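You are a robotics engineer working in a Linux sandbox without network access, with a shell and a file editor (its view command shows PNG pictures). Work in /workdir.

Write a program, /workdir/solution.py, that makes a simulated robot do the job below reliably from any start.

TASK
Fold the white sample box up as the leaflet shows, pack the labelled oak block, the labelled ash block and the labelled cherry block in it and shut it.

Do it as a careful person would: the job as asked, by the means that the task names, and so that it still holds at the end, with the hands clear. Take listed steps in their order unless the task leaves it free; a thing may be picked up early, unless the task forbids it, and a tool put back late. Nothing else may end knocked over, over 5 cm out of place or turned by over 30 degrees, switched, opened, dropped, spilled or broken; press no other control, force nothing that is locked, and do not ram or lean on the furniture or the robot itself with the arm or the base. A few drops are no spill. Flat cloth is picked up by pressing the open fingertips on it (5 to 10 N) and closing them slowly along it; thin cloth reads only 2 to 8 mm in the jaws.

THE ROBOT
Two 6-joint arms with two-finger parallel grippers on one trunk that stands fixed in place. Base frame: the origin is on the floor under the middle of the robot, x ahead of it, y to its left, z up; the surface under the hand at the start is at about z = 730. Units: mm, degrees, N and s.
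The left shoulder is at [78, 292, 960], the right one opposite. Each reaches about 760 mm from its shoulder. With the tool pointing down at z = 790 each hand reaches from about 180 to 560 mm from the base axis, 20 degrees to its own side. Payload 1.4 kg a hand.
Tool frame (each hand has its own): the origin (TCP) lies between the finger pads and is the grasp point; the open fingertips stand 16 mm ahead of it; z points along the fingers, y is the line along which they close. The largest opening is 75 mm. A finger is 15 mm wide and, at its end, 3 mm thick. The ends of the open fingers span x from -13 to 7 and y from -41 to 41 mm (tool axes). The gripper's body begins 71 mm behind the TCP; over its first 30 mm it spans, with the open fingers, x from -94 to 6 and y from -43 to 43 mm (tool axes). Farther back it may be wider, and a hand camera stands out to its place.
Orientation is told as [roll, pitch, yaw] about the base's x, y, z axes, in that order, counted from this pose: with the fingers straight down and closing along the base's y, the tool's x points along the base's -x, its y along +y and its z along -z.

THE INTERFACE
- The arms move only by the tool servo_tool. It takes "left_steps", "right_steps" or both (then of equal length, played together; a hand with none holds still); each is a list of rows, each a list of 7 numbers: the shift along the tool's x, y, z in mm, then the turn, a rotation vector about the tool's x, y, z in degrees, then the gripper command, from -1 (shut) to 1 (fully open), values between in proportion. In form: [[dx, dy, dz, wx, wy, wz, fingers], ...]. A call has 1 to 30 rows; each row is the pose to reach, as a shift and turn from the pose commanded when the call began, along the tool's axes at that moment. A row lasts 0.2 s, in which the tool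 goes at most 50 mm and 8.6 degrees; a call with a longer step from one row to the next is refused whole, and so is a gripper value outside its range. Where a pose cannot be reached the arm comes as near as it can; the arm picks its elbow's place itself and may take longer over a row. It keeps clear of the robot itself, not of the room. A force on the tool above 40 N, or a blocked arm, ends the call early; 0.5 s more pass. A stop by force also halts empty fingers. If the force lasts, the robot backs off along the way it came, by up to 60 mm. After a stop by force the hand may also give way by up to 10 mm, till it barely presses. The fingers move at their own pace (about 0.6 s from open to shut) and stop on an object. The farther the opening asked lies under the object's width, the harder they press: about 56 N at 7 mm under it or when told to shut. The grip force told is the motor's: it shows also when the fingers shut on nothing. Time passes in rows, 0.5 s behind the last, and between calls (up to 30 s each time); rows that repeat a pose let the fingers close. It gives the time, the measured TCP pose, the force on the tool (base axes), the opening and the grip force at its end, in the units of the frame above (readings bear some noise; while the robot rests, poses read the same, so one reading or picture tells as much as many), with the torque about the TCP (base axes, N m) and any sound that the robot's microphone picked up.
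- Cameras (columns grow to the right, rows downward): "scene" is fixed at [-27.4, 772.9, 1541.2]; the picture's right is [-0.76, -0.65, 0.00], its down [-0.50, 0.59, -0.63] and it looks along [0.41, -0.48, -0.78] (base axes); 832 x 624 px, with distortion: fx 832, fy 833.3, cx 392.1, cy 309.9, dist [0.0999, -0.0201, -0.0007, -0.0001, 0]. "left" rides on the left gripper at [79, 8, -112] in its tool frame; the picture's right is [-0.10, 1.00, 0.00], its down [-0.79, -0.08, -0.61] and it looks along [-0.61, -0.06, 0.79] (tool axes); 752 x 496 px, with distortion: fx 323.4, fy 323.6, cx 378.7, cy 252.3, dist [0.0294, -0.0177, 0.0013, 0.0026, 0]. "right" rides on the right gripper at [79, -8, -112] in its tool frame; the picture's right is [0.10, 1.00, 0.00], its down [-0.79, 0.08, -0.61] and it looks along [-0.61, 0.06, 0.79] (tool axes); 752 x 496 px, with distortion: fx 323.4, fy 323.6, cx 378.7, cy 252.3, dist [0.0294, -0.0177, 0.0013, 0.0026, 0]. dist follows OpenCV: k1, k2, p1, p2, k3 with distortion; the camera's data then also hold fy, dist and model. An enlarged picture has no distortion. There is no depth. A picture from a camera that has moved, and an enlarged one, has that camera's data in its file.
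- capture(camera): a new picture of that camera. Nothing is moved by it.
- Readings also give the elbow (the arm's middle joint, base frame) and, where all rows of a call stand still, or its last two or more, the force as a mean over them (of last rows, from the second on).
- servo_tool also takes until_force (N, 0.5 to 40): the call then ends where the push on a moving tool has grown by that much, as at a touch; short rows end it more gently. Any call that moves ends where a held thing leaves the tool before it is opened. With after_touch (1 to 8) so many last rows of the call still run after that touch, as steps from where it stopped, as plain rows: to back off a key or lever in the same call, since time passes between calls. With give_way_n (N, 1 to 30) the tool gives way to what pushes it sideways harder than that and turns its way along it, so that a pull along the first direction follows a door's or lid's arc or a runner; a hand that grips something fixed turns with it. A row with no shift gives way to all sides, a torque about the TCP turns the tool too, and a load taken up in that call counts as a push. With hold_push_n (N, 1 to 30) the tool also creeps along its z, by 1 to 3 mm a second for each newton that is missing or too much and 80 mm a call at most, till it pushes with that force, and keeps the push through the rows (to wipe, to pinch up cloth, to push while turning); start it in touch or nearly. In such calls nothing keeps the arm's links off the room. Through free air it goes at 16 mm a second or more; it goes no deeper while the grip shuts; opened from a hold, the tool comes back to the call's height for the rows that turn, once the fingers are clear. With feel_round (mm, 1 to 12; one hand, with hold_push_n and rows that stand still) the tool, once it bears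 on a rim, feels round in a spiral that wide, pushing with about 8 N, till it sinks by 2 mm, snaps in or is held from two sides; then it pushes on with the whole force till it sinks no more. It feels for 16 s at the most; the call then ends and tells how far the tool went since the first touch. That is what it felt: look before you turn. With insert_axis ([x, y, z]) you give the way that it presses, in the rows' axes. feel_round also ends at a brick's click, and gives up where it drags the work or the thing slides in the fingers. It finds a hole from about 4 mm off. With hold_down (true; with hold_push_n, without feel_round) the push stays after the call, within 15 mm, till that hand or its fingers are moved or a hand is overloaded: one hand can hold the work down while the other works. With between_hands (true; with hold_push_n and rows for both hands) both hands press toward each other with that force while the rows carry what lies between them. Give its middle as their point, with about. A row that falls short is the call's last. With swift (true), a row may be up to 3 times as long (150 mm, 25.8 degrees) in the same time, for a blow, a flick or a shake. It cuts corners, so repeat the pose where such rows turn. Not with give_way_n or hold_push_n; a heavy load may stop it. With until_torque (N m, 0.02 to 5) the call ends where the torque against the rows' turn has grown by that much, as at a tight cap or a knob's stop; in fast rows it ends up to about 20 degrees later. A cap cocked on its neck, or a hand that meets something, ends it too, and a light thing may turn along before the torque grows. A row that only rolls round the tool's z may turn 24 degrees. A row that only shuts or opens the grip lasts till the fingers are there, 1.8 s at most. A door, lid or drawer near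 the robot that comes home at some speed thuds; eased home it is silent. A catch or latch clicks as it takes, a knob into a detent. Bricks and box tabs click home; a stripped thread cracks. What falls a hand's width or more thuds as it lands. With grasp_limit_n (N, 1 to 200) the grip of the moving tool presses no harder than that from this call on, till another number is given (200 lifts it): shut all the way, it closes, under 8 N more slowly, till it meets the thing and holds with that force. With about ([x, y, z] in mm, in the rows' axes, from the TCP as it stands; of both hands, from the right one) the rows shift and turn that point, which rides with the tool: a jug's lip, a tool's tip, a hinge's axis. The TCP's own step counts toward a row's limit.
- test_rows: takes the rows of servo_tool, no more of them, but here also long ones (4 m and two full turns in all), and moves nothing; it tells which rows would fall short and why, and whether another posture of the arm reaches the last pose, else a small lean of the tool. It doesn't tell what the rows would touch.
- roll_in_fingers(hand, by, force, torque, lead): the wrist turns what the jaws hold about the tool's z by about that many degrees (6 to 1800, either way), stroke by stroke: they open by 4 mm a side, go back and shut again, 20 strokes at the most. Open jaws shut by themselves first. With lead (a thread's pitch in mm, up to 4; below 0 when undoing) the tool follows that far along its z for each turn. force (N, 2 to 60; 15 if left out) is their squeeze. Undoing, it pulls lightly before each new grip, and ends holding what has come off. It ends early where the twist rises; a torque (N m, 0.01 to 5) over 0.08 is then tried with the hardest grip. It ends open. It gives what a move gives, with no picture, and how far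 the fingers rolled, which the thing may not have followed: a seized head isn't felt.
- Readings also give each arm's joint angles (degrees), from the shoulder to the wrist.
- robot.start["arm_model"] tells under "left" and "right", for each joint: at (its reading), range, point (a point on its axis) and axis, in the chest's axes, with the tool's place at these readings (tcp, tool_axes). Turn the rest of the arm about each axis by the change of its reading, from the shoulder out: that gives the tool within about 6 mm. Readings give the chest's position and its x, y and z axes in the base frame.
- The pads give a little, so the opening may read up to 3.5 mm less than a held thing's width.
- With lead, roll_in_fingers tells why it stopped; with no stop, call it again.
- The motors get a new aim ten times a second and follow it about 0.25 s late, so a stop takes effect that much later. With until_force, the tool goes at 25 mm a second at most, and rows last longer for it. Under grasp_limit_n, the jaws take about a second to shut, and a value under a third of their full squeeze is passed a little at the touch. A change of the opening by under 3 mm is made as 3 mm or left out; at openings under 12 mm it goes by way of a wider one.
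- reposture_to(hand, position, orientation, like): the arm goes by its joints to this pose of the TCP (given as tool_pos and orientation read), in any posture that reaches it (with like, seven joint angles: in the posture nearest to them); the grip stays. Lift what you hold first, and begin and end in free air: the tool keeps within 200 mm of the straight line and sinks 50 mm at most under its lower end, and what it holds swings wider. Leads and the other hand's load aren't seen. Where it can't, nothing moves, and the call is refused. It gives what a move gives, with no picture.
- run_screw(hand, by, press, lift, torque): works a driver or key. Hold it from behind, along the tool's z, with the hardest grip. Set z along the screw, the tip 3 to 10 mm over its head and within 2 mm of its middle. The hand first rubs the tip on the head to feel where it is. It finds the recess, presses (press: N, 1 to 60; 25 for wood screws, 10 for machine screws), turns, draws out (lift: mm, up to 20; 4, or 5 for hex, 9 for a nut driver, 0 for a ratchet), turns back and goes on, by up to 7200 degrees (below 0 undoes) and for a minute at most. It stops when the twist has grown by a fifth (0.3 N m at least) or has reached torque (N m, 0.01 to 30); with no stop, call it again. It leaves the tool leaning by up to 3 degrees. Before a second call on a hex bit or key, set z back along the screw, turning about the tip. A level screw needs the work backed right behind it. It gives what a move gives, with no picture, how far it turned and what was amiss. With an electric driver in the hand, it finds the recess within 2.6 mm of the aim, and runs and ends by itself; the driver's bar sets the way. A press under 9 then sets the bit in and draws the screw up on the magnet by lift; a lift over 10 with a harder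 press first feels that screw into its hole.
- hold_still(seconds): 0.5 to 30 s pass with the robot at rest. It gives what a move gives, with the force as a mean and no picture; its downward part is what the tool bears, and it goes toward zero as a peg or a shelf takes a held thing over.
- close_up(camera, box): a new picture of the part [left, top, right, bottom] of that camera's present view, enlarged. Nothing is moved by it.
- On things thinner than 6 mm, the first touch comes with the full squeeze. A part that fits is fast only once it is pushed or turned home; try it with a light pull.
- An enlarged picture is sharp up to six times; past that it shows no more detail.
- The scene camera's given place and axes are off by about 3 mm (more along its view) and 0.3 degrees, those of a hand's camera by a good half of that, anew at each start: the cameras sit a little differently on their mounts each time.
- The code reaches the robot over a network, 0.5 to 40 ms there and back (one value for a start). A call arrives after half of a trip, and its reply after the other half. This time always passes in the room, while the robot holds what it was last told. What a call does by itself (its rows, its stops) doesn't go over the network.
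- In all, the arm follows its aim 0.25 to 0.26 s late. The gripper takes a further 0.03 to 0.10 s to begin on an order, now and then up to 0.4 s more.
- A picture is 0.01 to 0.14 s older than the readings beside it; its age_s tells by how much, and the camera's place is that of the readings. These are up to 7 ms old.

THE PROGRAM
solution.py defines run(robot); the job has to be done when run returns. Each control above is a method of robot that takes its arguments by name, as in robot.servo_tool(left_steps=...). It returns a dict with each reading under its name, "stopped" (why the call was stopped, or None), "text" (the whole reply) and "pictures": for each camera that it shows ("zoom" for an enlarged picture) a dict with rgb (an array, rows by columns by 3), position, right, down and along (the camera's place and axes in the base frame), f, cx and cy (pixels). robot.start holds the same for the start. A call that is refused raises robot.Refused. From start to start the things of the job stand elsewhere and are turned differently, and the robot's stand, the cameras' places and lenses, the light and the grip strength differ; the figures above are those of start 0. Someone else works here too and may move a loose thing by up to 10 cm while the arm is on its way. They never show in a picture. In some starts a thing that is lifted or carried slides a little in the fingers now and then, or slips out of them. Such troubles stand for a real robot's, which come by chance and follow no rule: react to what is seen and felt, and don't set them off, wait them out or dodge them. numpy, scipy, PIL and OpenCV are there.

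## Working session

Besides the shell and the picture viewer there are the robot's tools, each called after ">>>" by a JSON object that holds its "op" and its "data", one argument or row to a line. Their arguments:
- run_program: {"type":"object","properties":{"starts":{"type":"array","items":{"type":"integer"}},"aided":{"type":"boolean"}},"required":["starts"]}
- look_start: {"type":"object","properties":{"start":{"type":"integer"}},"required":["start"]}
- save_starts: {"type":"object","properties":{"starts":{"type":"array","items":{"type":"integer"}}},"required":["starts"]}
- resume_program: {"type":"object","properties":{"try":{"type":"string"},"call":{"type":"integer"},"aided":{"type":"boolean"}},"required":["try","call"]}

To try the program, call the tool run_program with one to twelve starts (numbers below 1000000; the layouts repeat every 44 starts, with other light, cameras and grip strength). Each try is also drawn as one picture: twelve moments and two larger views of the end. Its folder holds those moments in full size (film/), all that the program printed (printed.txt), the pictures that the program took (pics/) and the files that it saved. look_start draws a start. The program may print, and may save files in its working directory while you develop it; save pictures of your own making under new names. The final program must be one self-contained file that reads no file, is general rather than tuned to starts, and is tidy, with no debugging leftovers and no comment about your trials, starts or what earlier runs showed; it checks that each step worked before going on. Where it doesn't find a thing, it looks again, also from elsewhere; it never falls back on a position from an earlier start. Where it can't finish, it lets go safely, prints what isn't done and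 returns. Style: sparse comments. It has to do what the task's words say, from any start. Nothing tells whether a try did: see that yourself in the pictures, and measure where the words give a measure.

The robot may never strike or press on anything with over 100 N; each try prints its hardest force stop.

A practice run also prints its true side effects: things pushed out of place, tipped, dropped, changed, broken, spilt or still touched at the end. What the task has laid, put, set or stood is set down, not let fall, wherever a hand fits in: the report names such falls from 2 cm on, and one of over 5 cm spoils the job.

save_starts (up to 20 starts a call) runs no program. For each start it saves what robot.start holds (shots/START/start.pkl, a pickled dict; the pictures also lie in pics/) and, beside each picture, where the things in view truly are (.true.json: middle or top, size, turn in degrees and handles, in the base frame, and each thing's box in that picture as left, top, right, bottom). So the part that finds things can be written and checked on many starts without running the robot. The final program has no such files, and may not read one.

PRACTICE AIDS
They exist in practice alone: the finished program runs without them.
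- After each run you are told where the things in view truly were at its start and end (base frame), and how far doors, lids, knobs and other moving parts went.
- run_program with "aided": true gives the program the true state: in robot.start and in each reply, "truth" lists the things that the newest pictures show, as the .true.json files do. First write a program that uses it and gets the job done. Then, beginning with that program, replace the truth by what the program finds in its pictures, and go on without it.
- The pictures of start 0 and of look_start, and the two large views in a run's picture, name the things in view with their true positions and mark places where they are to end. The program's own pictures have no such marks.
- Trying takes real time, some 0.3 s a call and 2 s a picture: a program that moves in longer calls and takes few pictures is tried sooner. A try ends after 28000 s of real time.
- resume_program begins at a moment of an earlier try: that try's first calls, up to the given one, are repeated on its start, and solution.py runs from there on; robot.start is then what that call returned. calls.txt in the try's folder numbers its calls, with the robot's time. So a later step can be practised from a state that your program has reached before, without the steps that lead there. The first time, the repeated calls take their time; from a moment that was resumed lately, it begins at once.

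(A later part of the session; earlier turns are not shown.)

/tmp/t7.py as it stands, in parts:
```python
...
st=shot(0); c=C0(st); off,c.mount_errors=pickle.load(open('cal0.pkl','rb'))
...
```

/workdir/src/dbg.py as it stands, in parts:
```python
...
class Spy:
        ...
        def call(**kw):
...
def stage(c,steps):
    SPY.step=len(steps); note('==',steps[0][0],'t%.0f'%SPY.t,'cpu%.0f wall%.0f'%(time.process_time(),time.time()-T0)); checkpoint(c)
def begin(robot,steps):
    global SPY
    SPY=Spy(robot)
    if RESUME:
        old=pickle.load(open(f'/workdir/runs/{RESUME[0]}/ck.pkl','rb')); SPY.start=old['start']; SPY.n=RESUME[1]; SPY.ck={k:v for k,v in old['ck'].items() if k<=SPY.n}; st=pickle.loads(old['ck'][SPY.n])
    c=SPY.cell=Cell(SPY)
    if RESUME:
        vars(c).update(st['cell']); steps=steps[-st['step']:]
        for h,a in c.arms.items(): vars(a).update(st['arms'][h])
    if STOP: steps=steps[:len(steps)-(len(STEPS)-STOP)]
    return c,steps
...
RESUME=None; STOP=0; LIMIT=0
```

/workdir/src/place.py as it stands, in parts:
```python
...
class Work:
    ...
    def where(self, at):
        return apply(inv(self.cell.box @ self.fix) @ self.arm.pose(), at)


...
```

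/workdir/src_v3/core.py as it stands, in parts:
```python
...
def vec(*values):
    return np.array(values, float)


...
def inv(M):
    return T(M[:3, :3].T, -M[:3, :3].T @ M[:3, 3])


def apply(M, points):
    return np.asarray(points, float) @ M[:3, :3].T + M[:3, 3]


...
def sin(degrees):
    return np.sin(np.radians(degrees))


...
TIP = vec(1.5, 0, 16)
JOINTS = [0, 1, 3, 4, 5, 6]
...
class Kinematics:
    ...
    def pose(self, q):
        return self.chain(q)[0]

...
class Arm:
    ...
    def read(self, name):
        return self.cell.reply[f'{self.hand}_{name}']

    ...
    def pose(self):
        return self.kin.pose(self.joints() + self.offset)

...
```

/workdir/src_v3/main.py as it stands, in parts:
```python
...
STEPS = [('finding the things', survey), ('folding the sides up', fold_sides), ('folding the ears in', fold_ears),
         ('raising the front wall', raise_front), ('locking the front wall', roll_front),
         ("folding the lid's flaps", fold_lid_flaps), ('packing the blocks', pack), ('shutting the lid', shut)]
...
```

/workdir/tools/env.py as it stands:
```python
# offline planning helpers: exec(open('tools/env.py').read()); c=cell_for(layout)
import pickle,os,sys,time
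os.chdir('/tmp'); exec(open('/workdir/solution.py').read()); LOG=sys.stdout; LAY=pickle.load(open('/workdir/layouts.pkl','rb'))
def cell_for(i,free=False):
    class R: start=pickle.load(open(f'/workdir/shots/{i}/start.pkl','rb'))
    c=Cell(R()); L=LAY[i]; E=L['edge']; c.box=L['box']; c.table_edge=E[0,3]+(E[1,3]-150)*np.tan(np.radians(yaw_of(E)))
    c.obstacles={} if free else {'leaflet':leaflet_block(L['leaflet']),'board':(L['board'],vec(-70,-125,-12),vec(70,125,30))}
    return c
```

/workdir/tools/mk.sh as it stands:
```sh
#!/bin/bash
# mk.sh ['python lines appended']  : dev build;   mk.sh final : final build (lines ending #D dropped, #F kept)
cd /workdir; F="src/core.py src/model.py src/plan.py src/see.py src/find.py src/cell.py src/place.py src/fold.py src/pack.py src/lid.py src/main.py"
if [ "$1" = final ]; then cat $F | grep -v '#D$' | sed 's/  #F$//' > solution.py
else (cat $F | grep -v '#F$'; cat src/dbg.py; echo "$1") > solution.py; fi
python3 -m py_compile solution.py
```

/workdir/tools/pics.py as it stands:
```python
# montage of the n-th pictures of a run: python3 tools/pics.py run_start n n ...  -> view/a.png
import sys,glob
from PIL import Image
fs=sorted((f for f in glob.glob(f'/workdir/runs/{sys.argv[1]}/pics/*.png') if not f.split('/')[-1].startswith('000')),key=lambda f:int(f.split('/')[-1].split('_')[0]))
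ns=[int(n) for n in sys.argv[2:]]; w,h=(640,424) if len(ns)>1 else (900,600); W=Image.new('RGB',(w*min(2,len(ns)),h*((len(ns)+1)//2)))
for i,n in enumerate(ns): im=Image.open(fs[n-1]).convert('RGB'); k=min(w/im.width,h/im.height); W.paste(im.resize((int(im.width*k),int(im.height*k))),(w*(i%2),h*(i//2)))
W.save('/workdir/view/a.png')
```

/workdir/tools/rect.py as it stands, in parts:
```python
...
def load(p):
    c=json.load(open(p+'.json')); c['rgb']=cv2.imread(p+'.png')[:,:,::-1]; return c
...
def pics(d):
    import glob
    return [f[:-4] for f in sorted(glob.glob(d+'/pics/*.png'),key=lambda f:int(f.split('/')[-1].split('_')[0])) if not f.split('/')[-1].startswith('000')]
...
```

>>> {"op": "resume_program", "data": {
  "try": "077_start2",
  "call": 590,
  "aided": true
}}

```text
start 2: the program ran to its end; ended at 1286 s after 116 calls; force stops 0; side effects: none; picture: runs/078_start2/film.png
truly, at the start (base frame, mm): white sample box middle [312.0, 55.0, 731.0], turned 20.0 degrees; labelled oak block middle [346.0, -227.0, 751.0], turned -100.0 degrees; white sample box inside top [311.0, 57.0, 733.0], turned 20.0 degrees; labelled ash block middle [425.0, -241.0, 751.0], turned -100.0 degrees; labelled cherry block middle [504.0, -254.0, 751.0], turned -100.0 degrees; white sample box left side middle [199.0, 13.0, 731.0], turned to 0.0 degrees (shut 90.0, open 0.0); white sample box front wall middle [351.0, -49.0, 731.0], turned to -0.0 degrees (shut 90.0, open 0.0); white sample box left front ear middle [238.0, -92.0, 731.0], turned to -0.0 degrees (shut 90.0, open 0.0); white sample box wall top middle [360.0, -75.0, 731.0], turned to -0.0 degrees (shut 90.0, open 0.0); white sample box back wall middle [273.0, 159.0,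 731.0], turned to -0.0 degrees (shut 90.0, open 0.0); white sample box left back ear middle [161.0, 116.0, 731.0], turned to 0.0 degrees (shut 90.0, open 0.0); white sample box inner wall middle [370.0, -100.0, 731.0], turned to 0.0 degrees (shut 90.0, open 0.0); order board middle [425.0, -241.0, 736.0], turned -100.0 degrees; white sample box right side middle [425.0, 97.0, 731.0], turned to 0.0 degrees (shut 90.0, open 0.0); white sample box right front ear middle [464.0, -8.0, 731.0], turned to -0.0 degrees (shut 90.0, open 0.0); white sample box right back ear middle [387.0, 200.0, 731.0], turned to 0.0 degrees (shut 90.0, open 0.0)
truly, at the end (base frame, mm): white sample box middle [357.0, 82.0, 731.0], turned -16.0 degrees; labelled oak block middle [407.0, 64.0, 742.0], turned -107.0 degrees; white sample box inside top [357.0, 83.0, 733.0], turned -16.0 degrees; labelled ash block middle [303.0, 96.0, 742.0], turned -106.0 degrees; labelled cherry block middle [357.0, 82.0, 742.0], turned -107.0 degrees; white sample box left lid wing middle [312.0, 323.0, 732.0], turned to 0.5 degrees (shut 90.0, open 0.0); white sample box lid flap middle [445.0, 387.0, 732.0], turned to 0.0 degrees (shut 90.0, open 0.0); white sample box lid middle [417.0, 290.0, 732.0], turned to -0.0 degrees (shut 90.0, open 0.0); order board middle [425.0, -242.0, 736.0], turned -99.0 degrees; white sample box left back ear middle [311.0, 186.0, 759.0], turned to 80.5 degrees (shut 90.0, open 0.0); white sample box back wall middle [388.0, 188.0, 732.0], turned to 0.0 degrees (shut 90.0, open 0.0); white sample box right back ear middle [452.0, 148.0, 758.0], turned to 74.6 degrees (shut 90.0, open 0.0); white sample box right lid wing middle [524.0, 262.0, 732.0], turned to 0.8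 degrees (shut 90.0, open 0.0); white sample box left side middle [261.0, 110.0, 755.0], turned to 82.2 degrees (shut 90.0, open 0.0); white sample box inner wall middle [311.0, -76.0, 736.0], turned to 11.9 degrees (shut 90.0, open 0.0); white sample box wall top middle [319.0, -51.0, 732.0], turned to -0.3 degrees (shut 90.0, open 0.0)
truly, parts that move: white sample box left side turns from 90 (shut) to 0 (open) degrees: 0 at the start, 0 to 82.5 on the way, 82.2 at the end; white sample box front wall turns from 90 (shut) to 0 (open) degrees: -0 at the start, -0.5 to 0.2 on the way, 0.2 at the end; white sample box left front ear turns from 90 (shut) to 0 (open) degrees: -0 at the start, -0 to 80.5 on the way, 80.2 at the end; white sample box wall top turns from 90 (shut) to 0 (open) degrees: -0 at the start, -0.3 to 4.6 on the way, -0.3 at the end; white sample box back wall turns from 90 (shut) to 0 (open) degrees: -0 at the start, -0.6 to 0.6 on the way, 0 at the end; white sample box left back ear turns from 90 (shut) to 0 (open) degrees: 0 at the start, 0 to 80.7 on the way, 80.5 at the end; white sample box inner wall turns from 90 (shut) to 0 (open) degrees: 0 at the start, 0 to 31.6 on the way, 11.9 at the end; white sample box right side turns from 90 (shut) to 0 (open) degrees: 0 at the start, 0 to 92.1 on the way, 83.7 at the end
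The box is folded, packed and shut.
```

```bash
cd /workdir && python3 - <<'E'
s=open('src/dbg.py').read()
s=s.replace("SPY.step=len(steps); note","SPY.step=len(STEPS)-STEPS.index(steps[0]); note").replace("steps=steps[-st['step']:]","steps=steps[RESUME[2] if len(RESUME)>2 else -st['step']:]")
open('src/dbg.py','w').write(s)
s=open('tools/pics.py').read()
s=s.replace("ns=[int(n) for n in sys.argv[2:]];","import pickle; off=len(fs)-pickle.load(open(f'/workdir/runs/{sys.argv[1]}/log.pkl','rb'))[-1]['pic']\nns=[int(n)+off for n in sys.argv[2:]];")
open('tools/pics.py','w').write(s)
E
tools/mk.sh 'RESUME=("077_start2",590,3); STOP=5; LIMIT=700'
```

```text
(no output)
```

>>> {"op": "resume_program", "data": {
  "try": "077_start2",
  "call": 590,
  "aided": true
}}

```text
start 2: the program ran to its end; ended at 1387 s after 146 calls; force stops 0; side effects: none; picture: runs/079_start2/film.png
truly, at the start (base frame, mm): white sample box middle [312.0, 55.0, 731.0], turned 20.0 degrees; labelled oak block middle [346.0, -227.0, 751.0], turned -100.0 degrees; white sample box inside top [311.0, 57.0, 733.0], turned 20.0 degrees; labelled ash block middle [425.0, -241.0, 751.0], turned -100.0 degrees; labelled cherry block middle [504.0, -254.0, 751.0], turned -100.0 degrees; white sample box left side middle [199.0, 13.0, 731.0], turned to 0.0 degrees (shut 90.0, open 0.0); white sample box front wall middle [351.0, -49.0, 731.0], turned to -0.0 degrees (shut 90.0, open 0.0); white sample box left front ear middle [238.0, -92.0, 731.0], turned to -0.0 degrees (shut 90.0, open 0.0); white sample box wall top middle [360.0, -75.0, 731.0], turned to -0.0 degrees (shut 90.0, open 0.0); white sample box back wall middle [273.0, 159.0, 731.0], turned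 to -0.0 degrees (shut 90.0, open 0.0); white sample box left back ear middle [161.0, 116.0, 731.0], turned to 0.0 degrees (shut 90.0, open 0.0); white sample box inner wall middle [370.0, -100.0, 731.0], turned to 0.0 degrees (shut 90.0, open 0.0); order board middle [425.0, -241.0, 736.0], turned -100.0 degrees; white sample box right side middle [425.0, 97.0, 731.0], turned to 0.0 degrees (shut 90.0, open 0.0); white sample box right front ear middle [464.0, -8.0, 731.0], turned to -0.0 degrees (shut 90.0, open 0.0); white sample box right back ear middle [387.0, 200.0, 731.0], turned to 0.0 degrees (shut 90.0, open 0.0)
truly, at the end (base frame, mm): white sample box middle [382.0, 207.0, 732.0], turned 38.0 degrees; labelled oak block middle [346.0, -228.0, 751.0], turned -99.0 degrees; white sample box inside top [381.0, 209.0, 733.0], turned 38.0 degrees; labelled ash block middle [425.0, -241.0, 751.0], turned -99.0 degrees; labelled cherry block middle [504.0, -254.0, 751.0], turned -99.0 degrees; white sample box left front ear middle [380.0, 94.0, 759.0], turned to 79.5 degrees (shut 90.0, open 0.0); white sample box left side middle [303.0, 146.0, 755.0], turned to 82.5 degrees (shut 90.0, open 0.0); white sample box left back ear middle [270.0, 232.0, 759.0], turned to 80.2 degrees (shut 90.0, open 0.0); white sample box inner wall middle [464.0, 102.0, 767.0], turned to 92.2 degrees (shut 90.0, open 0.0); white sample box right back ear middle [384.0, 324.0, 758.0], turned to 74.3 degrees (shut 90.0, open 0.0); white sample box back wall middle [314.0, 295.0, 731.0], turned to -0.0 degrees (shut 90.0, open 0.0); white sample box front wall middle [450.0, 120.0, 737.0], turned to 13.5 degrees (shut 90.0, open 0.0); white sample box wall top middle [466.0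, 100.0, 744.0], turned to 1.2 degrees (shut 90.0, open 0.0); white sample box right side middle [460.0, 268.0, 756.0], turned to 83.5 degrees (shut 90.0, open 0.0); white sample box right front ear middle [492.0, 181.0, 759.0], turned to 80.0 degrees (shut 90.0, open 0.0); white sample box lid middle [249.0, 378.0, 731.0], turned to 0.0 degrees (shut 90.0, open 0.0)
truly, parts that move: white sample box left side turns from 90 (shut) to 0 (open) degrees: 0 at the start, 0 to 92 on the way, 82.5 at the end; white sample box front wall turns from 90 (shut) to 0 (open) degrees: -0 at the start, -0.1 to 62.5 on the way, 13.5 at the end; white sample box left front ear turns from 90 (shut) to 0 (open) degrees: -0 at the start, -0 to 89.5 on the way, 79.5 at the end; white sample box wall top turns from 90 (shut) to 0 (open) degrees: -0 at the start, -0.3 to 11.2 on the way, 1.2 at the end; white sample box back wall turns from 90 (shut) to 0 (open) degrees: -0 at the start, -0.2 to 0.7 on the way, -0 at the end; white sample box left back ear turns from 90 (shut) to 0 (open) degrees: 0 at the start, 0 to 80.6 on the way, 80.2 at the end; white sample box inner wall turns from 90 (shut) to 0 (open) degrees: 0 at the start, 0 to 154.9 on the way, 92.2 at the end; white sample box right side turns from 90 (shut) to 0 (open) degrees: 0 at the start, 0 to 91.1 on the way, 83.5 at the end
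[{'front': 85, 'top': 30, 'inner': 60}],
    ~~~~~~~^^^^^^^^^^^^^^^^^^^^^^^^^^^^^^^^^^^^^^^^^^^^^^^^^^^^^^^^^^^^^^^^^^^^^^^^^^^^^^^^^^^^^^^^^^^^^^^^^^^^^^^^^^^^^^^^
                      standing_on(BACK_SPOTS, 16.0), on_ridge()), ['front', 'inner'])
                      ^^^^^^^^^^^^^^^^^^^^^^^^^^^^^^^^^^^^^^^^^^^^^^^^^^^^^^^^^^^^^^^
  File "solution.py", line 1598, in perform
    checkpoint(cell)  #D
    ~~~~~~~~~~^^^^^^
  File "solution.py", line 2551, in checkpoint
    if LIMIT and SPY.n>LIMIT: raise KeyError('limit')
                              ^^^^^^^^^^^^^^^^^^^^^^^
KeyError: 'limit'
```

```bash
cd /workdir; cat runs/079_start2/log.txt | cut -c1-190
```

```text
590 == raising the front wall t0 cpu0 wall0
590 -- ck
590 -- ck
590    searched 201 6 False
590 DO FrontPinch inner right [-15.0, 1.0, 0.0, 0.0] score 3 at [360.  51.  19.]
594   glance p2 [-1.8 -0.9 -0.3] sup 60 0.96
596    touch -4.8
598    shut g 52.9 10.4 [44.9 -2.8] [-7.9 -0.2] 
600    slid g 46.9 1.9 [45.6 -3.7] [-1.2 -1.2] 
603    top g 41.9 9.6 [30.3 25.4] [-4.3  1.8] p3 inner=48 top=3 fe-=80 fe+=98 be-=80 side-=82 side+=85 be+=74 box(368, 57, 20, 0)
610 check p6 t1156 sup 620 0.93 err [-7.6 -5.7 -1.3] inner~21.9+-6.8 | inner=23 top=0 BAD fe+:81/98
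610 -- ck
610 DO Raise front right [0.0, 1.0, 10.0, 14.0] score 23 hold [ 0. 65.] [ 0.  -0.6 -0.8] -14.0 at [360.  51.  19.]
615   glance p8 [ 0.8  0.1 -0.2] sup 101 0.95
620   glance p10 [-2.3 -1.8 -0.4] sup 78 0.94
623    edge g 30.6 2.1 [90.1  3.8] [60.5 11.6] 
625    up g 30.4 1.0 [51.6 60.6] [22.2 68.4] p11 inner=42 top=10 front=28 fe+=80
628    grasp g 2.1 59.1 [44.3 33.4] [42.4 34.2] p12 inner=28 top=4 front=33
631    bent g 2.5 15.4 [49.7  4.4] [47.3  3.7] p13 inner=99 top=7 front=0
638    stood g 2.3 28.4 [19.  53.4] [16.7 52.9] p14 inner=40 top=1 front=62 fe-=83 fe+=84 side+=81
647 check p17 t1211 sup 639 0.90 err [-7.4 -5.6 -1.4] front~30.1+-0.9 inner~56.3+-6.4 | inner=54 front=32 fe-=80 fe+=80 
647 == locking the front wall t1211 cpu57 wall206
647 -- ck
647 -- ck
647 DO Roll front right [-40.0, 1.0, 10.0, 8.0] score 6 hold [ 0. 65.] [ 0.  -0.7 -0.7] -16.0 hold [ 72.  -82.5] [-0.3 -0.2 -0.9] -21.0 at [361.  51.  19.]
652   glance p19 [ 0.9  0.3 -0.2] sup 91 0.81
659   glance p21 [-0.8 -2.1 -0. ] sup 148 0.82
673    rolled g 46.0 1.3 [16.4 21. ] [-29.6  20.5] p22 inner=148 top=9 front=24 fe-=88 fe+=88 side-=79
675    hard g 1.8 58.9 [-1.8 16.1] [-3.6 16.1] 
680    open g 74.8 0.1 [31.9 15.6] [-42.9  16.8] p23 inner=155 front=19 fe-=86 fe+=86 side+=79 box(372, 31, 25, 0)
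687 check p26 t1265 sup 646 0.81 err [-8.4 -5.2 -1.3] front~56.1+-1.0 inner~68.2+-5.9 | inner=93 top=1 front=27 fe-=80 fe+=80 BAD front:56/27 inner:68/94
687 -- ck
687    searched 106 16 (array([405., 100.]), 27)
687   carry left side+ (35, -1, 0) 25 1.0
692   glance p28 [ 1.7 -0.5  0. ] sup 102 0.88
695    wall g 2.1 59.2 
699 TROUBLE the left arm was stopped
700    peek p29 front=20 side+=84 box(399, 105, 29, 0)
710 check p32 t1324 sup 529 0.92 err [-6.  -6.  -1.3] side+~83.8+-0.7 side-~77.8+-0.5 |  BAD front:14/20
710    searched 158 8 (array([375., 200.]), 36)
710   carry left side- (0, -1, 0) 28 1.0
715   glance p34 [-0.7 -1.1 -0.3] sup 97 0.96
718    wall g 2.1 58.6 
730 check p37 t1381 sup 607 0.87 err [-3.7 -5.3 -1.5] side+~83.3+-0.4 side-~83.6+-0.4 | side-=82 box(382, 207, 38, 0) BAD front:8/20
730 DO Roll front left [40.0, 1.0, 0.0, 0.0] score 6 hold [-25.  25.] [ 0.6  0.2 -0.7] -13.0 hold [-72.  -82.5] [ 0.7  0.2 -0.6] -13.0 at [378. 202.  37.]
730 TROUBLE there is no clear way
731    peek p38 
736 check p41 t1387 sup 583 0.81 err [-3.7 -5.4 -1.5] front~36.0+-1.5 inner~70.3+-6.0 | front=14 BAD front:36/14 inner:70/93
736 -- ck
736 Traceback (most recent call last):
  File "solution.py", line 2569, in run
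    try: _run(robot)
         ~~~~^^^^^^^
  File "solution.py", line 2480, in run
    steps[0][1](cell)
    ~~~~~~~~~~~^^^^^^
  File "solution.py", line 2076, in roll_front
    perform(cell, Job(cell, works, family('front') + ['front ear+', 'front ear-'], [{'front': 85, 'top': 30, 'inner': 60}],
    ~~~~~~~^^^^^^^^^^^^^^^^^^^^^^^^^^^^^^^^^^^^^^^^^^^^^^^^^^^^^^^^^^^^^^^^^^^^^^^^^^^^^^^^^^^^^^^^^^^^^^^^^^^^^^^^^^^^^^^^
                      standing_on(BACK_SPOTS, 16.0), on_ridge()), ['front', 'inner'])
                      ^^^^^^^^^^^^^^^^^^^^^^^^^^^^^^^^^^^^^^^^^^^^^^^^^^^^^^^^^^^^^^^
  File "solution.py", line 1598, in perform
    checkpoint(cell)  #D
    ~~~~~~~~~~^^^^^^
  File "solution.py", line 2551, in checkpoint
    if LIMIT and SPY.n>LIMIT: raise KeyError('limit')
                              ^^^^^^^^^^^^^^^^^^^^^^^
KeyError: 'limit'
```

```bash
cd /workdir && cat > tools/tips.py <<'E'
# tip path in flap axes (front): python3 tools/tips.py run a b hand
import sys,pickle
run,a,b,hand=sys.argv[1],int(sys.argv[2]),int(sys.argv[3]),sys.argv[4]
exec(open('/workdir/tools/env.py').read())
L=pickle.load(open(f'/workdir/runs/{run}/log.pkl','rb')); st=pickle.load(open(f'/workdir/runs/{run}/ck.pkl','rb'))['start']
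k=Kinematics(st['arm_model'][hand],vec(0,0,round(st['chest position'][2])))
for d in L:
    if a<=d['n']<=b and 'servo' in d['kind']:
        A=d['arms'][hand]; B=inv(d['box']); P=B@k.pose(np.array(d[hand+'_joint angles'])[JOINTS]+A['offset']); G=B@k.pose(A['q']+A['offset']); o=d[hand+'_opening']
        f=lambda P:[np.round(vec(-86.5-p[1],p[2]),1) for p in sorted((apply(P,(1.5,s*o/2,16)) for s in(1,-1)),key=lambda p:-p[1])]
        F=B[:3,:3]@A['force']; M=B[:3,:3]@np.array(d[hand+'_force'])
        print(d['n'],'g',o,'is',*f(P),'aim',f(G)[0],'u%.0f'%apply(P,TIP)[0],'tilt %.0f/%.0f'%(np.degrees(np.arcsin(P[1,2])),np.degrees(np.arcsin(G[1,2]))),'F',F[1:],'read',M[1:])
E
python3 tools/tips.py 079_start2 622 674 right
```

```text
Traceback (most recent call last):
  File "/workdir/tools/tips.py", line 5, in <module>
    L=pickle.load(open(f'/workdir/runs/{run}/log.pkl','rb')); st=pickle.load(open(f'/workdir/runs/{run}/ck.pkl','rb'))['start']
                  ~~~~^^^^^^^^^^^^^^^^^^^^^^^^^^^^^^^^^^^^^
FileNotFoundError: [Errno 2] No such file or directory: '/workdir/runs/<function run at 0x7f7215bd1bc0>/log.pkl'
```

```bash
cd /workdir && python3 tools/tips.py 076_start2 630 648 right; grep -n "" runs/079_start2/calls.txt | sed -n '695,701p' | cut -c1-250
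```

```text
695:695 1307.1 s servo_tool
696:696 1309.4 s servo_tool
697:697 1310.8 s servo_tool
698:698 1311.7 s servo_tool
699:699 1313.5 s servo_tool
700:700 1313.5 s close_up
701:701 1314.3 s servo_toolTraceback (most recent call last):
  File "/workdir/tools/tips.py", line 5, in <module>
    L=pickle.load(open(f'/workdir/runs/{run}/log.pkl','rb')); st=pickle.load(open(f'/workdir/runs/{run}/ck.pkl','rb'))['start']
                  ~~~~^^^^^^^^^^^^^^^^^^^^^^^^^^^^^^^^^^^^^
FileNotFoundError: [Errno 2] No such file or directory: '/workdir/runs/<function run at 0x7f450c1d5bc0>/log.pkl'
```

```bash
cd /workdir && sed -i 's/^run,a,b,hand/RUN,a,b,hand/; s/{run}/{RUN}/g' tools/tips.py && python3 tools/tips.py 079_start2 622 674 right; echo; python3 tools/tips.py 076_start2 626 642 right; python3 tools/tips.py 079_start2 696 701 left
```

```text
622 g 30.1 is [77.  12.4] [106.2   5.2] aim [77.  11.6] u2 tilt 14/14 F [0. 0.] read [0.5 1.1]
623 g 30.6 is [62.6 12.5] [92.2  4.7] aim [65.8 11.6] u3 tilt 14/14 F [5.5 0. ] read [-4.9  3.1]
624 g 30.4 is [24.3 69.4] [53.7 61.6] aim [28.1 69.4] u5 tilt 15/14 F [3.2 0. ] read [-3.9 -4.2]
626 g 14.3 is [37.4 38.4] [50.3 32.2] aim [25.  40.3] u7 tilt 25/27 F [3. 0.] read [-4.8  3. ]
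627 g 2.1 is [44.7 35.2] [46.6 34.3] aim [30.4 37.4] u8 tilt 25/27 F [3. 0.] read [-5.7  3.1]
629 g 2.5 is [50.7 27.4] [52.9 26.4] aim [37.3 31.9] u7 tilt 23/26 F [ 0. -3.] read [-2.5  2.1]
630 g 2.5 is [48.9  4.7] [51.3  5.3] aim [48.8  4.1] u6 tilt -16/-16 F [ 0. -9.] read [-0.7  8.6]
632 g 2.3 is [53.1 15.4] [55.4 15.2] aim [46.9 14.2] u7 tilt 6/8 F [0. 0.] read [0.8 0.7]
633 g 2.3 is [48.4 27.6] [50.7 27.5] aim [42.4 25. ] u7 tilt 3/4 F [1.  1.7] read [-3.5 -3.2]
634 g 2.3 is [41.4 36. ] [43.7 36.1] aim [36.2 33.4] u8 tilt -2/-1 F [2.7 1.4] read [-5.9  0.2]
635 g 2.3 is [32.4 46. ] [34.7 46.3] aim [28.2 40.3] u9 tilt -7/-7 F [4.5 1. ] read [-6.2  1.4]
636 g 2.3 is [18.4 54. ] [20.6 54.5] aim [18.9 45.3] u8 tilt -12/-12 F [ 6.3 -0.6] read [-10.6   3.5]
639 g 2.3 is [44.8 37.2] [47.1 37.2] aim [37.6 31.8] u8 tilt -1/-0 F [0. 0.] read [ 2.4 -0.7]
640 g 30.4 is [ 25.3 103.2] [ 55.7 103.3] aim [ 23.5 100.7] u-8 tilt -0/-0 F [0. 0.] read [-0.9 -2.5]
641 g 30.4 is [ 25.3 103.2] [ 55.7 103.3] aim [ 23.5 100.7] u-8 tilt -0/-0 F [0. 0.] read [-0.5 -1.4]
642 g 30.4 is [ 24.5 103.6] [ 54.9 103.7] aim [ 23.5 100.7] u-8 tilt -0/-0 F [0. 0.] read [-0.1 -1.8]
643 g 30.4 is [-18.9 210.6] [ 10.9 206.1] aim [-19.8 206.5] u-144 tilt 11/11 F [0. 0.] read [-0.   1.2]
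648 g 14.5 is [ 64.5 106.8] [ 78.8 104.8] aim [ 65.4 106.9] u-33 tilt 8/8 F [0. 0.] read [ 0.1 -1.4]
649 g 14.5 is [ 64.5 106.6] [ 78.8 104.6] aim [ 65.4 106.9] u-33 tilt 8/8 F [0. 0.] read [ 0.8 -0.3]
653 g 14.5 is [ 65.5 106.6] [ 79.9 104.6] aim [ 65.8 106.9] u-34 tilt 8/8 F [0. 0.] read [ 0.4 -0.6]
654 g 14.5 is [ 65.5 106.6] [ 79.9 104.6] aim [ 65.8 106.9] u-34 tilt 8/8 F [0. 0.] read [-0.  -1.4]
655 g 14.5 is [ 65.4 107. ] [ 79.8 105. ] aim [ 65.8 106.9] u-33 tilt 8/8 F [0. 0.] read [ 0.5 -0.8]
656 g 14.5 is [ 65.4 107. ] [ 79.8 105. ] aim [ 65.8 106.9] u-33 tilt 8/8 F [0. 0.] read [0.3 0.8]
660 g 14.5 is [66.9 56.2] [81.3 54.1] aim [66.7 56.3] u-35 tilt 8/8 F [0. 0.] read [0.4 1.7]
661 g 14.5 is [53.3 55. ] [67.7 53. ] aim [52.8 55.1] u-35 tilt 8/8 F [0. 0.] read [-2.5  0.9]
662 g 14.3 is [27.7 69. ] [41.8 66.6] aim [34.8 61.9] u-32 tilt 9/8 F [2.8 1.5] read [-1.9 -3.8]
663 g 17.2 is [16.6 72.3] [33.6 69.6] aim [22.1 68. ] u-32 tilt 9/8 F [ 2.5 -0.7] read [-2.1 -1.8]
664 g 30.1 is [ 6.6 70.5] [36.4 66.4] aim [ 7.4 71.3] u-33 tilt 8/7 F [ 2.1 -2.2] read [-4.3  1.1]
665 g 42.1 is [-5.5 69.4] [36.4 64.9] aim [-7.3 71.2] u-34 tilt 6/6 F [ 1.8 -2.3] read [-3.6  1.1]
666 g 49.0 is [-20.9  66. ] [27.9 61.7] aim [-20.7  67.7] u-37 tilt 5/5 F [ 1.8 -2.4] read [-3.5  2. ]
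667 g 54.1 is [-29.3  60.8] [24.7 58.1] aim [-33.9  61.7] u-37 tilt 3/4 F [ 1.4 -2.5] read [-4.3  2.2]
668 g 57.3 is [-20.2  43.1] [37.1 45.1] aim [-38.5  54.3] u-40 tilt -2/2 F [ 0.2 -6.6] read [-3.9  3.7]
669 g 57.3 is [-25.2  40.9] [32.1 43. ] aim [-38.4  46.2] u-39 tilt -2/1 F [ 1.8 -5.1] read [-6.   4.8]
670 g 54.5 is [-27.5  34.3] [26.9 36.4] aim [-36.1  38.4] u-40 tilt -2/-0 F [ 3.1 -5.2] read [-4.6  5.5]
671 g 50.8 is [-26.4  29.1] [24.4 30.8] aim [-32.7  32.2] u-40 tilt -2/-0 F [ 3.9 -5.6] read [-3.   7.1]
672 g 46.0 is [-27.5  21.3] [18.5 21.9] aim [-28.   26.7] u-40 tilt -1/-0 F [ 4.5 -6.5] read [-1.3  6. ]
674 g 18.4 is [-3.8 15.1] [14.5 15.8] aim [-14.6  14.7] u-40 tilt -2/-0 F [ 0. -2.] read [1.8 1.8]

626 g 14.3 is [94.1 41.5] [108.4  41.4] aim [94.3 40.3] u1 tilt 0/-0 F [0. 0.] read [-0.1  2.1]
627 g 14.3 is [94.1 39.9] [108.4  39.9] aim [94.3 40.3] u1 tilt 0/-0 F [0. 0.] read [-0.7  2.6]
628 g 14.3 is [80.7 39.5] [95.  39.5] aim [80.4 39.1] u-0 tilt 0/-0 F [0. 0.] read [-1.8  0. ]
629 g 14.3 is [55.7 60.7] [70.  60.5] aim [60.5 54.2] u2 tilt 1/0 F [1.8 2. ] read [-2.8 -2.3]
630 g 14.3 is [38.9 70. ] [53.2 69.7] aim [43.7 63.8] u3 tilt 1/0 F [1.9 0. ] read [-2.2 -1.3]
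631 g 14.0 is [27.7 69.6] [41.7 69.5] aim [27.6 70.1] u2 tilt 0/0 F [ 1.9 -1.9] read [-5.2  0.8]
632 g 14.0 is [12.8 73.2] [26.8 73.2] aim [12.  75.9] u2 tilt 0/0 F [ 2.  -2.3] read [-4.8  1.1]
633 g 22.1 is [-5.4 74.9] [16.7 74.8] aim [-4.9 78.1] u1 tilt 0/0 F [ 2.  -2.3] read [-5.4 -0.6]
634 g 35.9 is [-22.7  74.4] [13.2 74.3] aim [-22.6  76.5] u-1 tilt 0/0 F [ 1.7 -2.1] read [-5.1  0.9]
635 g 48.8 is [-32.3  68.2] [16.5 68.2] aim [-32.6  68.7] u-1 tilt 0/0 F [ 0.9 -5. ] read [-1.5  5.5]
636 g 52.9 is [-36.   61.4] [16.9 61.5] aim [-36.8  61.9] u-2 tilt -0/0 F [ 0.  -6.2] read [0.1 6.8]
637 g 55.9 is [-38.7  55.4] [17.2 55.5] aim [-39.7  54.3] u-2 tilt -0/0 F [-0.  -6.2] read [0.1 8. ]
638 g 55.9 is [-39.5  47.4] [16.4 47.4] aim [-39.7  46.4] u-2 tilt 0/0 F [ 0.1 -6.7] read [-2.4  8.3]
639 g 52.7 is [-37.3  41.5] [15.4 41. ] aim [-37.3  38.6] u-1 tilt 1/0 F [ 0.2 -7.5] read [-1.9 11.2]
640 g 49.7 is [-34.1  22.4] [15.6 22.1] aim [-34.2  31.4] u-2 tilt 0/0 F [ 0.3 -8.9] read [1.4 6.1]
641 g 46.7 is [-31.8  14.7] [14.9 14.4] aim [-30.5  25.8] u-3 tilt 0/0 F [-0.1 -8. ] read [1.7 4.6]
696 g 2.1 is [-119.7   19.6] [-119.7   19.6] aim [-121.5   19. ] u94 tilt -0/0 F [0. 0.] read [3.2 0.7]
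697 g 2.1 is [-120.8   19.8] [-120.8   19.8] aim [-121.5   19. ] u97 tilt -0/0 F [0. 0.] read [-2.7  0.3]
698 g 2.3 is [-123.7   23.8] [-123.7   23.7] aim [-121.5   18.8] u92 tilt -0/0 F [0. 0.] read [-3.6  1.1]
699 g 28.1 is [-125.4   23.5] [-125.2   22. ] aim [-121.5   17.4] u87 tilt -0/0 F [0. 0.] read [-2.2 -0.5]
701 g 28.1 is [-114.5   32.2] [-114.4   30.3] aim [-125.5   23.5] u99 tilt -1/-0 F [0. 0.] read [-0.8 -0.4]
```

```bash
cd /workdir && cat > tools/rollsim.py <<'E'
import numpy as np
from scipy.optimize import minimize
cos=lambda a:np.cos(np.radians(a)); sin=lambda a:np.sin(np.radians(a)); vec=lambda *a:np.array(a,float)
def chain(f,t,i):
    s=np.cumsum((f,t,i)); p=np.cumsum(vec(48.2,6.7,44.6)[:,None]*np.c_[cos(s),sin(s)],0)+(0,1.5); return p,s[2]
def tip(front,bend,bites):
    top=min(.8*bend,90); p,s=chain(front,top,bend-top); edge=p[2]+1.5*vec(sin(s),-cos(s)); s=max(s,95)
    return edge-np.interp(s,(100,140,180),bites)*vec(cos(s),sin(s))+(2*max(sin(s),0),0)
def sim(rest,mx,My,bites,gain=(14,22),dz=0):
    rest,mx,My=map(np.array,(rest,mx,My)); f,b=rest[0],rest[1]+rest[2]
    way=[*np.linspace((f+8,b+gain[0]),(88,b+gain[1]),6),*[(90,a) for a in range(66,140,12) if a>b+gain[1]+4]]; a=rest.astype(float); out=[]
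    def E(a):
        d=a-rest; w=mx-rest; return (My*np.where(d<w,d*d/2/w,d-w/2)).sum()/100+max(0,a[0]-60)**2*.01
    for st in way:
        P=tip(*st,bites)+(0,dz)
        def con(a): p,s=chain(*a); return (P-p[1])@vec(sin(s),-cos(s))-1.5
        a=minimize(E,a,constraints={'type':'ineq','fun':con},bounds=[(0,90),(-10,150),(-10,170)],method='SLSQP').x
        p,s=chain(*a); out.append('%d/%d/%d r%d'%(*a,(P-p[1])@vec(cos(s),sin(s))))
        if (P-p[1])@vec(cos(s),sin(s))>44.6: break
    return '  '.join(out[1::2]+out[-1:])
for name,r,m,My in [('079',(32,0,54),(62,18,99),(214,230,190)),('076',(25,24,3),(50,52,19),(214,200,205)),('pop',(52,34,72),(91,60,119),(214,200,190)),
  ('new top',(47,44,13),(86,81,32),(214,190,200)),('new inner',(47,2,54),(86,20,99),(214,230,190)),('new half',(47,25,13),(86,52,32),(214,200,200))]:
    for bites in ((22,14,11),(24,20,16),(26,24,18)):
        print(name,bites,sim(r,m,My,bites))
E
python3 tools/rollsim.py
```

```text
079 (22, 14, 11) 46/6/72 r31  49/11/88 r51  49/11/88 r51
079 (24, 20, 16) 47/6/72 r27  48/11/89 r46  48/11/89 r46
079 (26, 24, 18) 48/6/72 r23  48/11/89 r42  48/13/95 r52
076 (22, 14, 11) 40/32/6 r25  62/39/10 r26  81/46/13 r33  41/103/17 r72  41/103/17 r72
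076 (24, 20, 16) 40/32/6 r23  63/38/9 r22  83/44/11 r26  40/103/17 r67  40/103/17 r67
076 (26, 24, 18) 40/31/6 r21  63/37/8 r19  85/42/10 r21  40/103/17 r64  40/103/17 r64
pop (22, 14, 11) 55/42/87 r45  55/42/87 r45
pop (24, 20, 16) 55/42/87 r41  55/42/88 r45
pop (26, 24, 18) 54/42/87 r39  55/43/90 r47  55/43/90 r47
new top (22, 14, 11) 61/54/17 r29  65/65/21 r38  67/74/26 r49  67/74/26 r49
new top (24, 20, 16) 61/54/17 r23  66/65/21 r32  67/74/26 r44  68/80/28 r47
new top (26, 24, 18) 61/54/16 r19  66/65/21 r28  67/74/26 r41  67/80/28 r45
new inner (22, 14, 11) 62/7/68 r30  65/11/80 r42  66/12/85 r49
new inner (24, 20, 16) 63/7/68 r24  65/11/81 r37  66/14/91 r51  66/14/91 r51
new inner (26, 24, 18) 64/7/68 r20  65/11/82 r33  65/14/91 r48  65/14/91 r48
new half (22, 14, 11) 63/31/16 r24  73/38/20 r29  79/47/26 r37  74/66/29 r45  74/66/29 r45
new half (24, 20, 16) 63/30/16 r20  74/37/20 r23  80/47/25 r30  73/67/29 r40  69/78/29 r46
new half (26, 24, 18) 63/30/15 r17  74/37/19 r19  81/46/25 r25  73/68/29 r38  68/79/29 r44
```

```bash
cd /workdir && for s in 4 12 17; do python3 tools/brief.py 076_start$s | grep -E "^[0-9]* (Raise|Roll)" | tail -n +1 | cut -c1-520 | head -7; echo; done
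```

```text
503 Raise front R [15,-1,-10,14] s15 at [328 227 -9] edge 30.4 2.7; up 30.1 0 p147; grasp 0 30.4 p148; TROUBLE the front wall is not in the jaws p149 > front~-1 inner~8 
553 Raise front R [0,1,0,14] s10 at [326 223 -10] edge 30.4 2; up 30.4 1.1 p161 front=31 top=13 inner=16 side+=81; grasp 2.5 56.9 p162 front=49 top=10 inner=4 side+=75 fe+=75; bent 2.5 57.4 p163 side-=80 fe-=82 front=58 top=26 fe+=79; > front~29 inner~14 
598 Roll front R [15,-1,0,0] s12 at [326 224 -10] rolled 45.6 0.3 p174 fe-=121 front=95 top=58 inner=16 side+=79 fe+=122; hard 0 43.7; > front~53 inner~42 
653 Roll front R [-15,1,10,8] s21 at [325 174 9] rolled 46.8 0.9 p185 side-=90 fe-=90 front=88 top=97 inner=56 side+=90 fe+=90; !! stopped in row 8 (right hand): the held thing left the to hard 8.4 56.7; down 9 13.2 p186 front=90 top=78 inner=102; !! stopped in row 1 (left hand): the force on the tool passe TROUBLE the right arm was stopped p187 box(340, 158, 6, 0) > front~86 inner~110 BAD inner:110/179 fe+:80/90 fe-:79/90 
721 Roll front R [0,1,0,8] s23 at [324 177 -9] rolled 46.5 0.1 p198; hard 8.4 56.8; !! click, click down 9.3 10.3 p199 top=81 inner=100; above 0 41.7 p200; ridge 0 42.1 p201 top=89 inner=90; > front~87 inner~132 BAD inner:133/179 fe+:83/90 fe-:84/90 

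468 Raise front R [0,1,0,14] s27 at [454 103 -18] edge 30.4 2; up 30.1 0.1 p136 front=2; grasp 0 32.1 p137; TROUBLE the front wall is not in the jaws p138 > front~2 inner~-0 
521 Raise front R [-15,1,0,14] s23 at [453 106 -18] edge 31.1 2.9; up 30.4 0.1 p150 front=4 inner=6; grasp 0 0.1 p151; TROUBLE the front wall is not in the jaws p152 > front~4 inner~4 
575 Raise front R [15,1,10,14] s19 at [453 105 -18] edge 29.7 0.1; up 29.7 0.1 p164; grasp 0 0 p165; TROUBLE the front wall is not in the jaws p166 > front~2 inner~8 
626 Raise front R [15,1,0,14] s16 at [453 106 -18] edge 30.4 2.5; up 29.7 0 p178 inner=12; grasp 0 6.7 p179; TROUBLE the front wall is not in the jaws p180 > front~3 inner~11 
679 Raise front R [-15,1,-10,14] s14 at [456 111 -17] edge 30.4 3.4; up 30.1 0.8 p192 front=35 top=13 inner=32 fe+=70 side+=79; grasp 2.4 56.2 p193 front=46 top=5 inner=13 fe+=72 side+=74; bent 2.4 56.1 p194 front=34 top=47 fe+=68; > front~21 inner~36 
743 Roll front R [0,1,10,0] s23 at [439 91 -8] rolled 46.2 1.3 p210 fe-=89 side-=86 front=88 top=53 inner=92 fe+=89 side+=86; !! stopped in row 5 (right hand): the held thing left the to hard 8.4 55.8; down 9.1 12.9 p211 side-=88 front=90 top=60 inner=119 side+=88; !! stopped in row 1 (left hand): the force on the tool passe TROUBLE the right arm was stopped p212 top=50 inner=111 box(446, 94, -7, 0) > front~46 inner~-4 BAD front:47/88 inner:-4/151 tuck:9/0 fe+:67/90 wing+:103/1 side-:82/88 fe-:82/90 > front~90 inne

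884 Raise front R [-15,1,10,14] s18 at [432 179 0] edge 30.5 2.3; up 30.2 1.3 p240 inner=15 front=45 top=12; grasp 2.2 56.4 p241 side-=79 fe-=81 inner=2 front=59 top=0 side+=81; bent 2.2 56 p242 fe-=79 inner=8 front=48 top=35; > front~29 inner~21 
934 Roll front R [-15,1,10,0] s22 at [402 151 0] rolled 45.4 0.1 p253 side-=83 fe-=107 inner=43 front=92 top=49 side+=83 fe+=107; hard 0 42.8; > front~52 inner~48 
972 Roll front R [-15,1,10,8] s16 at [401 155 -0] rolled 46.5 0.5 p259 side-=77 front=66 side+=79; hard 2.2 56.4; > front~53 inner~31 BAD side-:87/77 be-:-3/80 
1084 Roll front R [0,-1,0,0] s19 at [472 120 -27] rolled 46.5 0.4 p285 fe-=93 inner=88 front=91 top=36 fe+=93; hard 8.1 48.4; down 9 10.4 p286 side-=88 fe-=90 inner=119 top=60 side+=88 fe+=90; above 0 43.1 p287 side-=82 fe-=81 inner=71 front=52 top=34 side+=83 fe+=82; ridge 0 42.6 p288 side-=84 fe-=76 inner=99 front=0 top=38; > front~12 inner~104 
1131 Roll front R [-15,-1,0,8] s15 at [473 120 -27] rolled 46.2 0.6 p294 inner=74 front=0; !! stopped in row 7 (right hand): the held thing left the to !! stopped in row 5 (right hand): the arm was blocked (hand  TROUBLE the right arm was stopped p295 side-=80 fe-=52 inner=71 front=3 box(474, 119, -27, 0) > front~11 inner~104 
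1169 Roll front R [0,-1,0,8] s12 at [473 123 -28] rolled 46.2 0 p301 fe-=70 front=2; !! stopped in row 9 (right hand): the arm was blocked; the c TROUBLE the right arm was stopped p302 inner=60 front=10 box(475, 121, -28, 0) > front~2 inner~92 BAD front:3/13 
1207 Roll front R [-15,-1,0,0] s8 at [476 124 -29] rolled 46.5 1.8 p308 fe-=76 inner=72 front=1 top=35; !! stopped in row 9 (right hand): the arm was blocked; the c TROUBLE the right arm was stopped p309 fe-=63 inner=58 front=11 top=33 box(478, 122, -29, 0) > front~0 inner~94 BAD front:1/13 p313 
```

```bash
cd /workdir && cat > tools/rollsim.py <<'E'
import numpy as np, itertools
cos=lambda a:np.cos(np.radians(a)); sin=lambda a:np.sin(np.radians(a)); vec=lambda *a:np.array(a,float)
L=vec(48.2,6.7,44.6)
def chain(a):
    s=np.cumsum(a,-1); p=np.cumsum(L[:,None]*np.stack([cos(s),sin(s)],-1),-2)+(0,1.5); return p,s[...,2]
def tip(front,bend,bites):
    top=min(.8*bend,90); p,s=chain(vec(front,top,bend-top)); edge=p[2]+1.5*vec(sin(s),-cos(s)); s=max(s,95)
    return edge-np.interp(s,*bites)*vec(cos(s),sin(s))+(2*max(sin(s),0),0)
def sim(cases,paths,mu):
    rest,mx,My=(np.array([c[i] for c in cases],float) for i in (1,2,3)); a=rest.copy(); n=len(a); anchor=np.full(n,np.nan); live=np.ones(n,bool); out=np.zeros((n,5)); 
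    for P in paths:
        p,s=chain(a); t=np.c_[cos(s),sin(s)]; nn=np.c_[-sin(s),cos(s)]; d=P-p[:,1]; r=(d*t).sum(1); N=np.maximum(0,(d*nn).sum(1)+1.5)*3
        anchor=np.where((N==0)|np.isnan(anchor),r,anchor); Ft=np.clip((r-anchor)*3,-mu*N,mu*N); anchor=r-Ft/3
        F=N[:,None]*nn+Ft[:,None]*t; H=np.concatenate([np.tile([[[0,1.5]]],(n,1,1)),p[:,:2]],1); D=P[:,None]-H
        M=D[...,0]*F[:,None,1]-D[...,1]*F[:,None,0]; R=My*np.minimum(1,(a-rest)/(mx-rest)); R[:,0]+=np.clip(a[:,0]-60,0,30)*1.5+np.maximum(0,a[:,0]-90)*60
        a=a+live[:,None]*(M-R)*vec(.002,.006,.006); live&=(r<44.6)|(N==0)&(s<120)
        out[live]=np.c_[a,s,np.maximum(out[:,4],a[:,0])][live]
    return out
C=[('079',(32,0,54),(62,18,99),(214,230,190)),('076',(25,24,3),(50,52,19),(214,200,205)),('pop',(52,34,72),(91,60,119),(214,200,190)),('virgin',(47,2,13),(86,20,32),(214,240,200)),
  ('top81',(47,44,13),(86,81,32),(214,190,200)),('top65',(47,33,13),(86,65,32),(214,195,200)),('inner70',(47,2,36),(86,20,70),(214,230,190)),('half',(47,25,13),(86,52,32),(214,200,200))]
def path(rest,bites,g0,g1,k):
    f,b=rest[0],rest[1]+rest[2]; b1=b+g1+k*b
    way=[(f,b),*np.linspace((f+8,b+g0),(88,b1),6),*[(90,a) for a in range(66,140,12) if a>b1+4],(90,145)]
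    P=np.array([tip(*w,bites) for w in way]); P=np.r_[[P[0]+(14,0)],P]; s=np.r_[0,np.cumsum(np.linalg.norm(np.diff(P,axis=0),axis=1))]; u=np.linspace(0,s[-1],5000)
    return np.c_[np.interp(u,s,P[:,0]),np.interp(u,s,P[:,1])]
if __name__=='__main__':
  print([c[0] for c in C])
  for bites,k in [(((100,140,180),(22,14,11)),0),(((100,140,180),(22,14,11)),.3),(((100,160,200),(22,20,12)),0),(((100,160,200),(22,20,12)),.3),(((100,190,220),(24,22,12)),0),(((100,190,220),(24,22,12)),.3)]:
    paths=np.stack([path(c[1],bites,14,22,k) for c in C],1); print(bites,k)
    for mu in (.3,.6,.9): print('  ',mu,' '.join('%3d/%3d(%2d)'%(o[0],o[3],o[4]) for o in sim(C,paths,mu)))
E
time python3 tools/rollsim.py
```

```text
['079', '076', 'pop', 'virgin', 'top81', 'top65', 'inner70', 'half']
((100, 140, 180), (22, 14, 11)) 0
   0.3  54/146(54)  75/193(91)  58/187(58)  80/199(94)  73/167(73)  76/191(84)  83/192(90)  76/194(90)
   0.6  60/152(60)  71/204(92)  61/190(61)  72/215(96)  72/205(80)  71/208(88)  85/205(92)  68/211(91)
   0.9  75/167(75)  73/213(93)  63/193(63)  82/222(96)  73/215(84)  74/215(90)  82/218(93)  75/216(93)
((100, 140, 180), (22, 14, 11)) 0.3
   0.3  55/153(55)  75/193(92)  59/194(59)  80/199(94)  75/182(75)  76/191(84)  83/192(90)  76/194(90)
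   0.6  62/161(62)  72/204(93)  62/201(62)  72/215(95)  72/205(83)  71/208(90)  85/205(92)  68/211(92)
   0.9  85/216(90)  73/213(94)  65/209(65)  82/222(96)  73/214(90)  74/215(91)  82/218(93)  75/216(93)
((100, 160, 200), (22, 20, 12)) 0
   0.3  56/155(56)  74/193(91)  58/188(58)  75/201(94)  74/190(75)  74/192(86)  81/193(91)  74/194(91)
   0.6  65/164(65)  70/203(91)  61/191(61)  72/214(94)  67/210(84)  68/210(91)  83/205(92)  68/211(92)
   0.9  84/215(90)  73/213(92)  64/194(64)  82/222(95)  73/214(91)  74/215(92)  77/219(94)  75/216(94)
((100, 160, 200), (22, 20, 12)) 0.3
   0.3  56/161(56)  74/193(91)  58/196(58)  75/201(94)  74/190(75)  74/192(86)  81/193(91)  74/194(91)
   0.6  76/183(79)  70/203(92)  62/203(62)  72/214(94)  67/210(84)  68/210(91)  83/205(92)  68/211(92)
   0.9  84/215(90)  73/213(92)  65/210(65)  82/222(95)  73/214(91)  74/215(92)  77/219(94)  75/216(94)
((100, 190, 220), (24, 22, 12)) 0
   0.3  56/158(56)  67/191(88)  58/191(58)  72/202(94)  69/195(76)  69/196(85)  74/194(91)  70/197(90)
   0.6  72/185(72)  69/202(90)  61/194(61)  72/214(92)  67/210(85)  68/210(90)  78/208(93)  68/211(92)
   0.9  82/215(91)  73/213(91)  64/197(64)  82/221(93)  73/214(91)  74/215(92)  75/220(93)  75/216(92)
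((100, 190, 220), (24, 22, 12)) 0.3
   0.3  56/164(57)  68/191(89)  58/200(58)  72/202(93)  69/195(76)  69/196(90)  74/194(91)  70/197(91)
   0.6  78/202(90)  69/202(90)  62/205(62)  72/214(93)  67/210(90)  68/210(91)  78/208(93)  68/211(92)
   0.9  82/215(91)  73/212(91)  65/210(65)  82/221(93)  73/214(91)  74/215(92)  75/220(93)  75/216(92)
real	0m8.346s
user	0m8.127s
sys	0m0.060s
```

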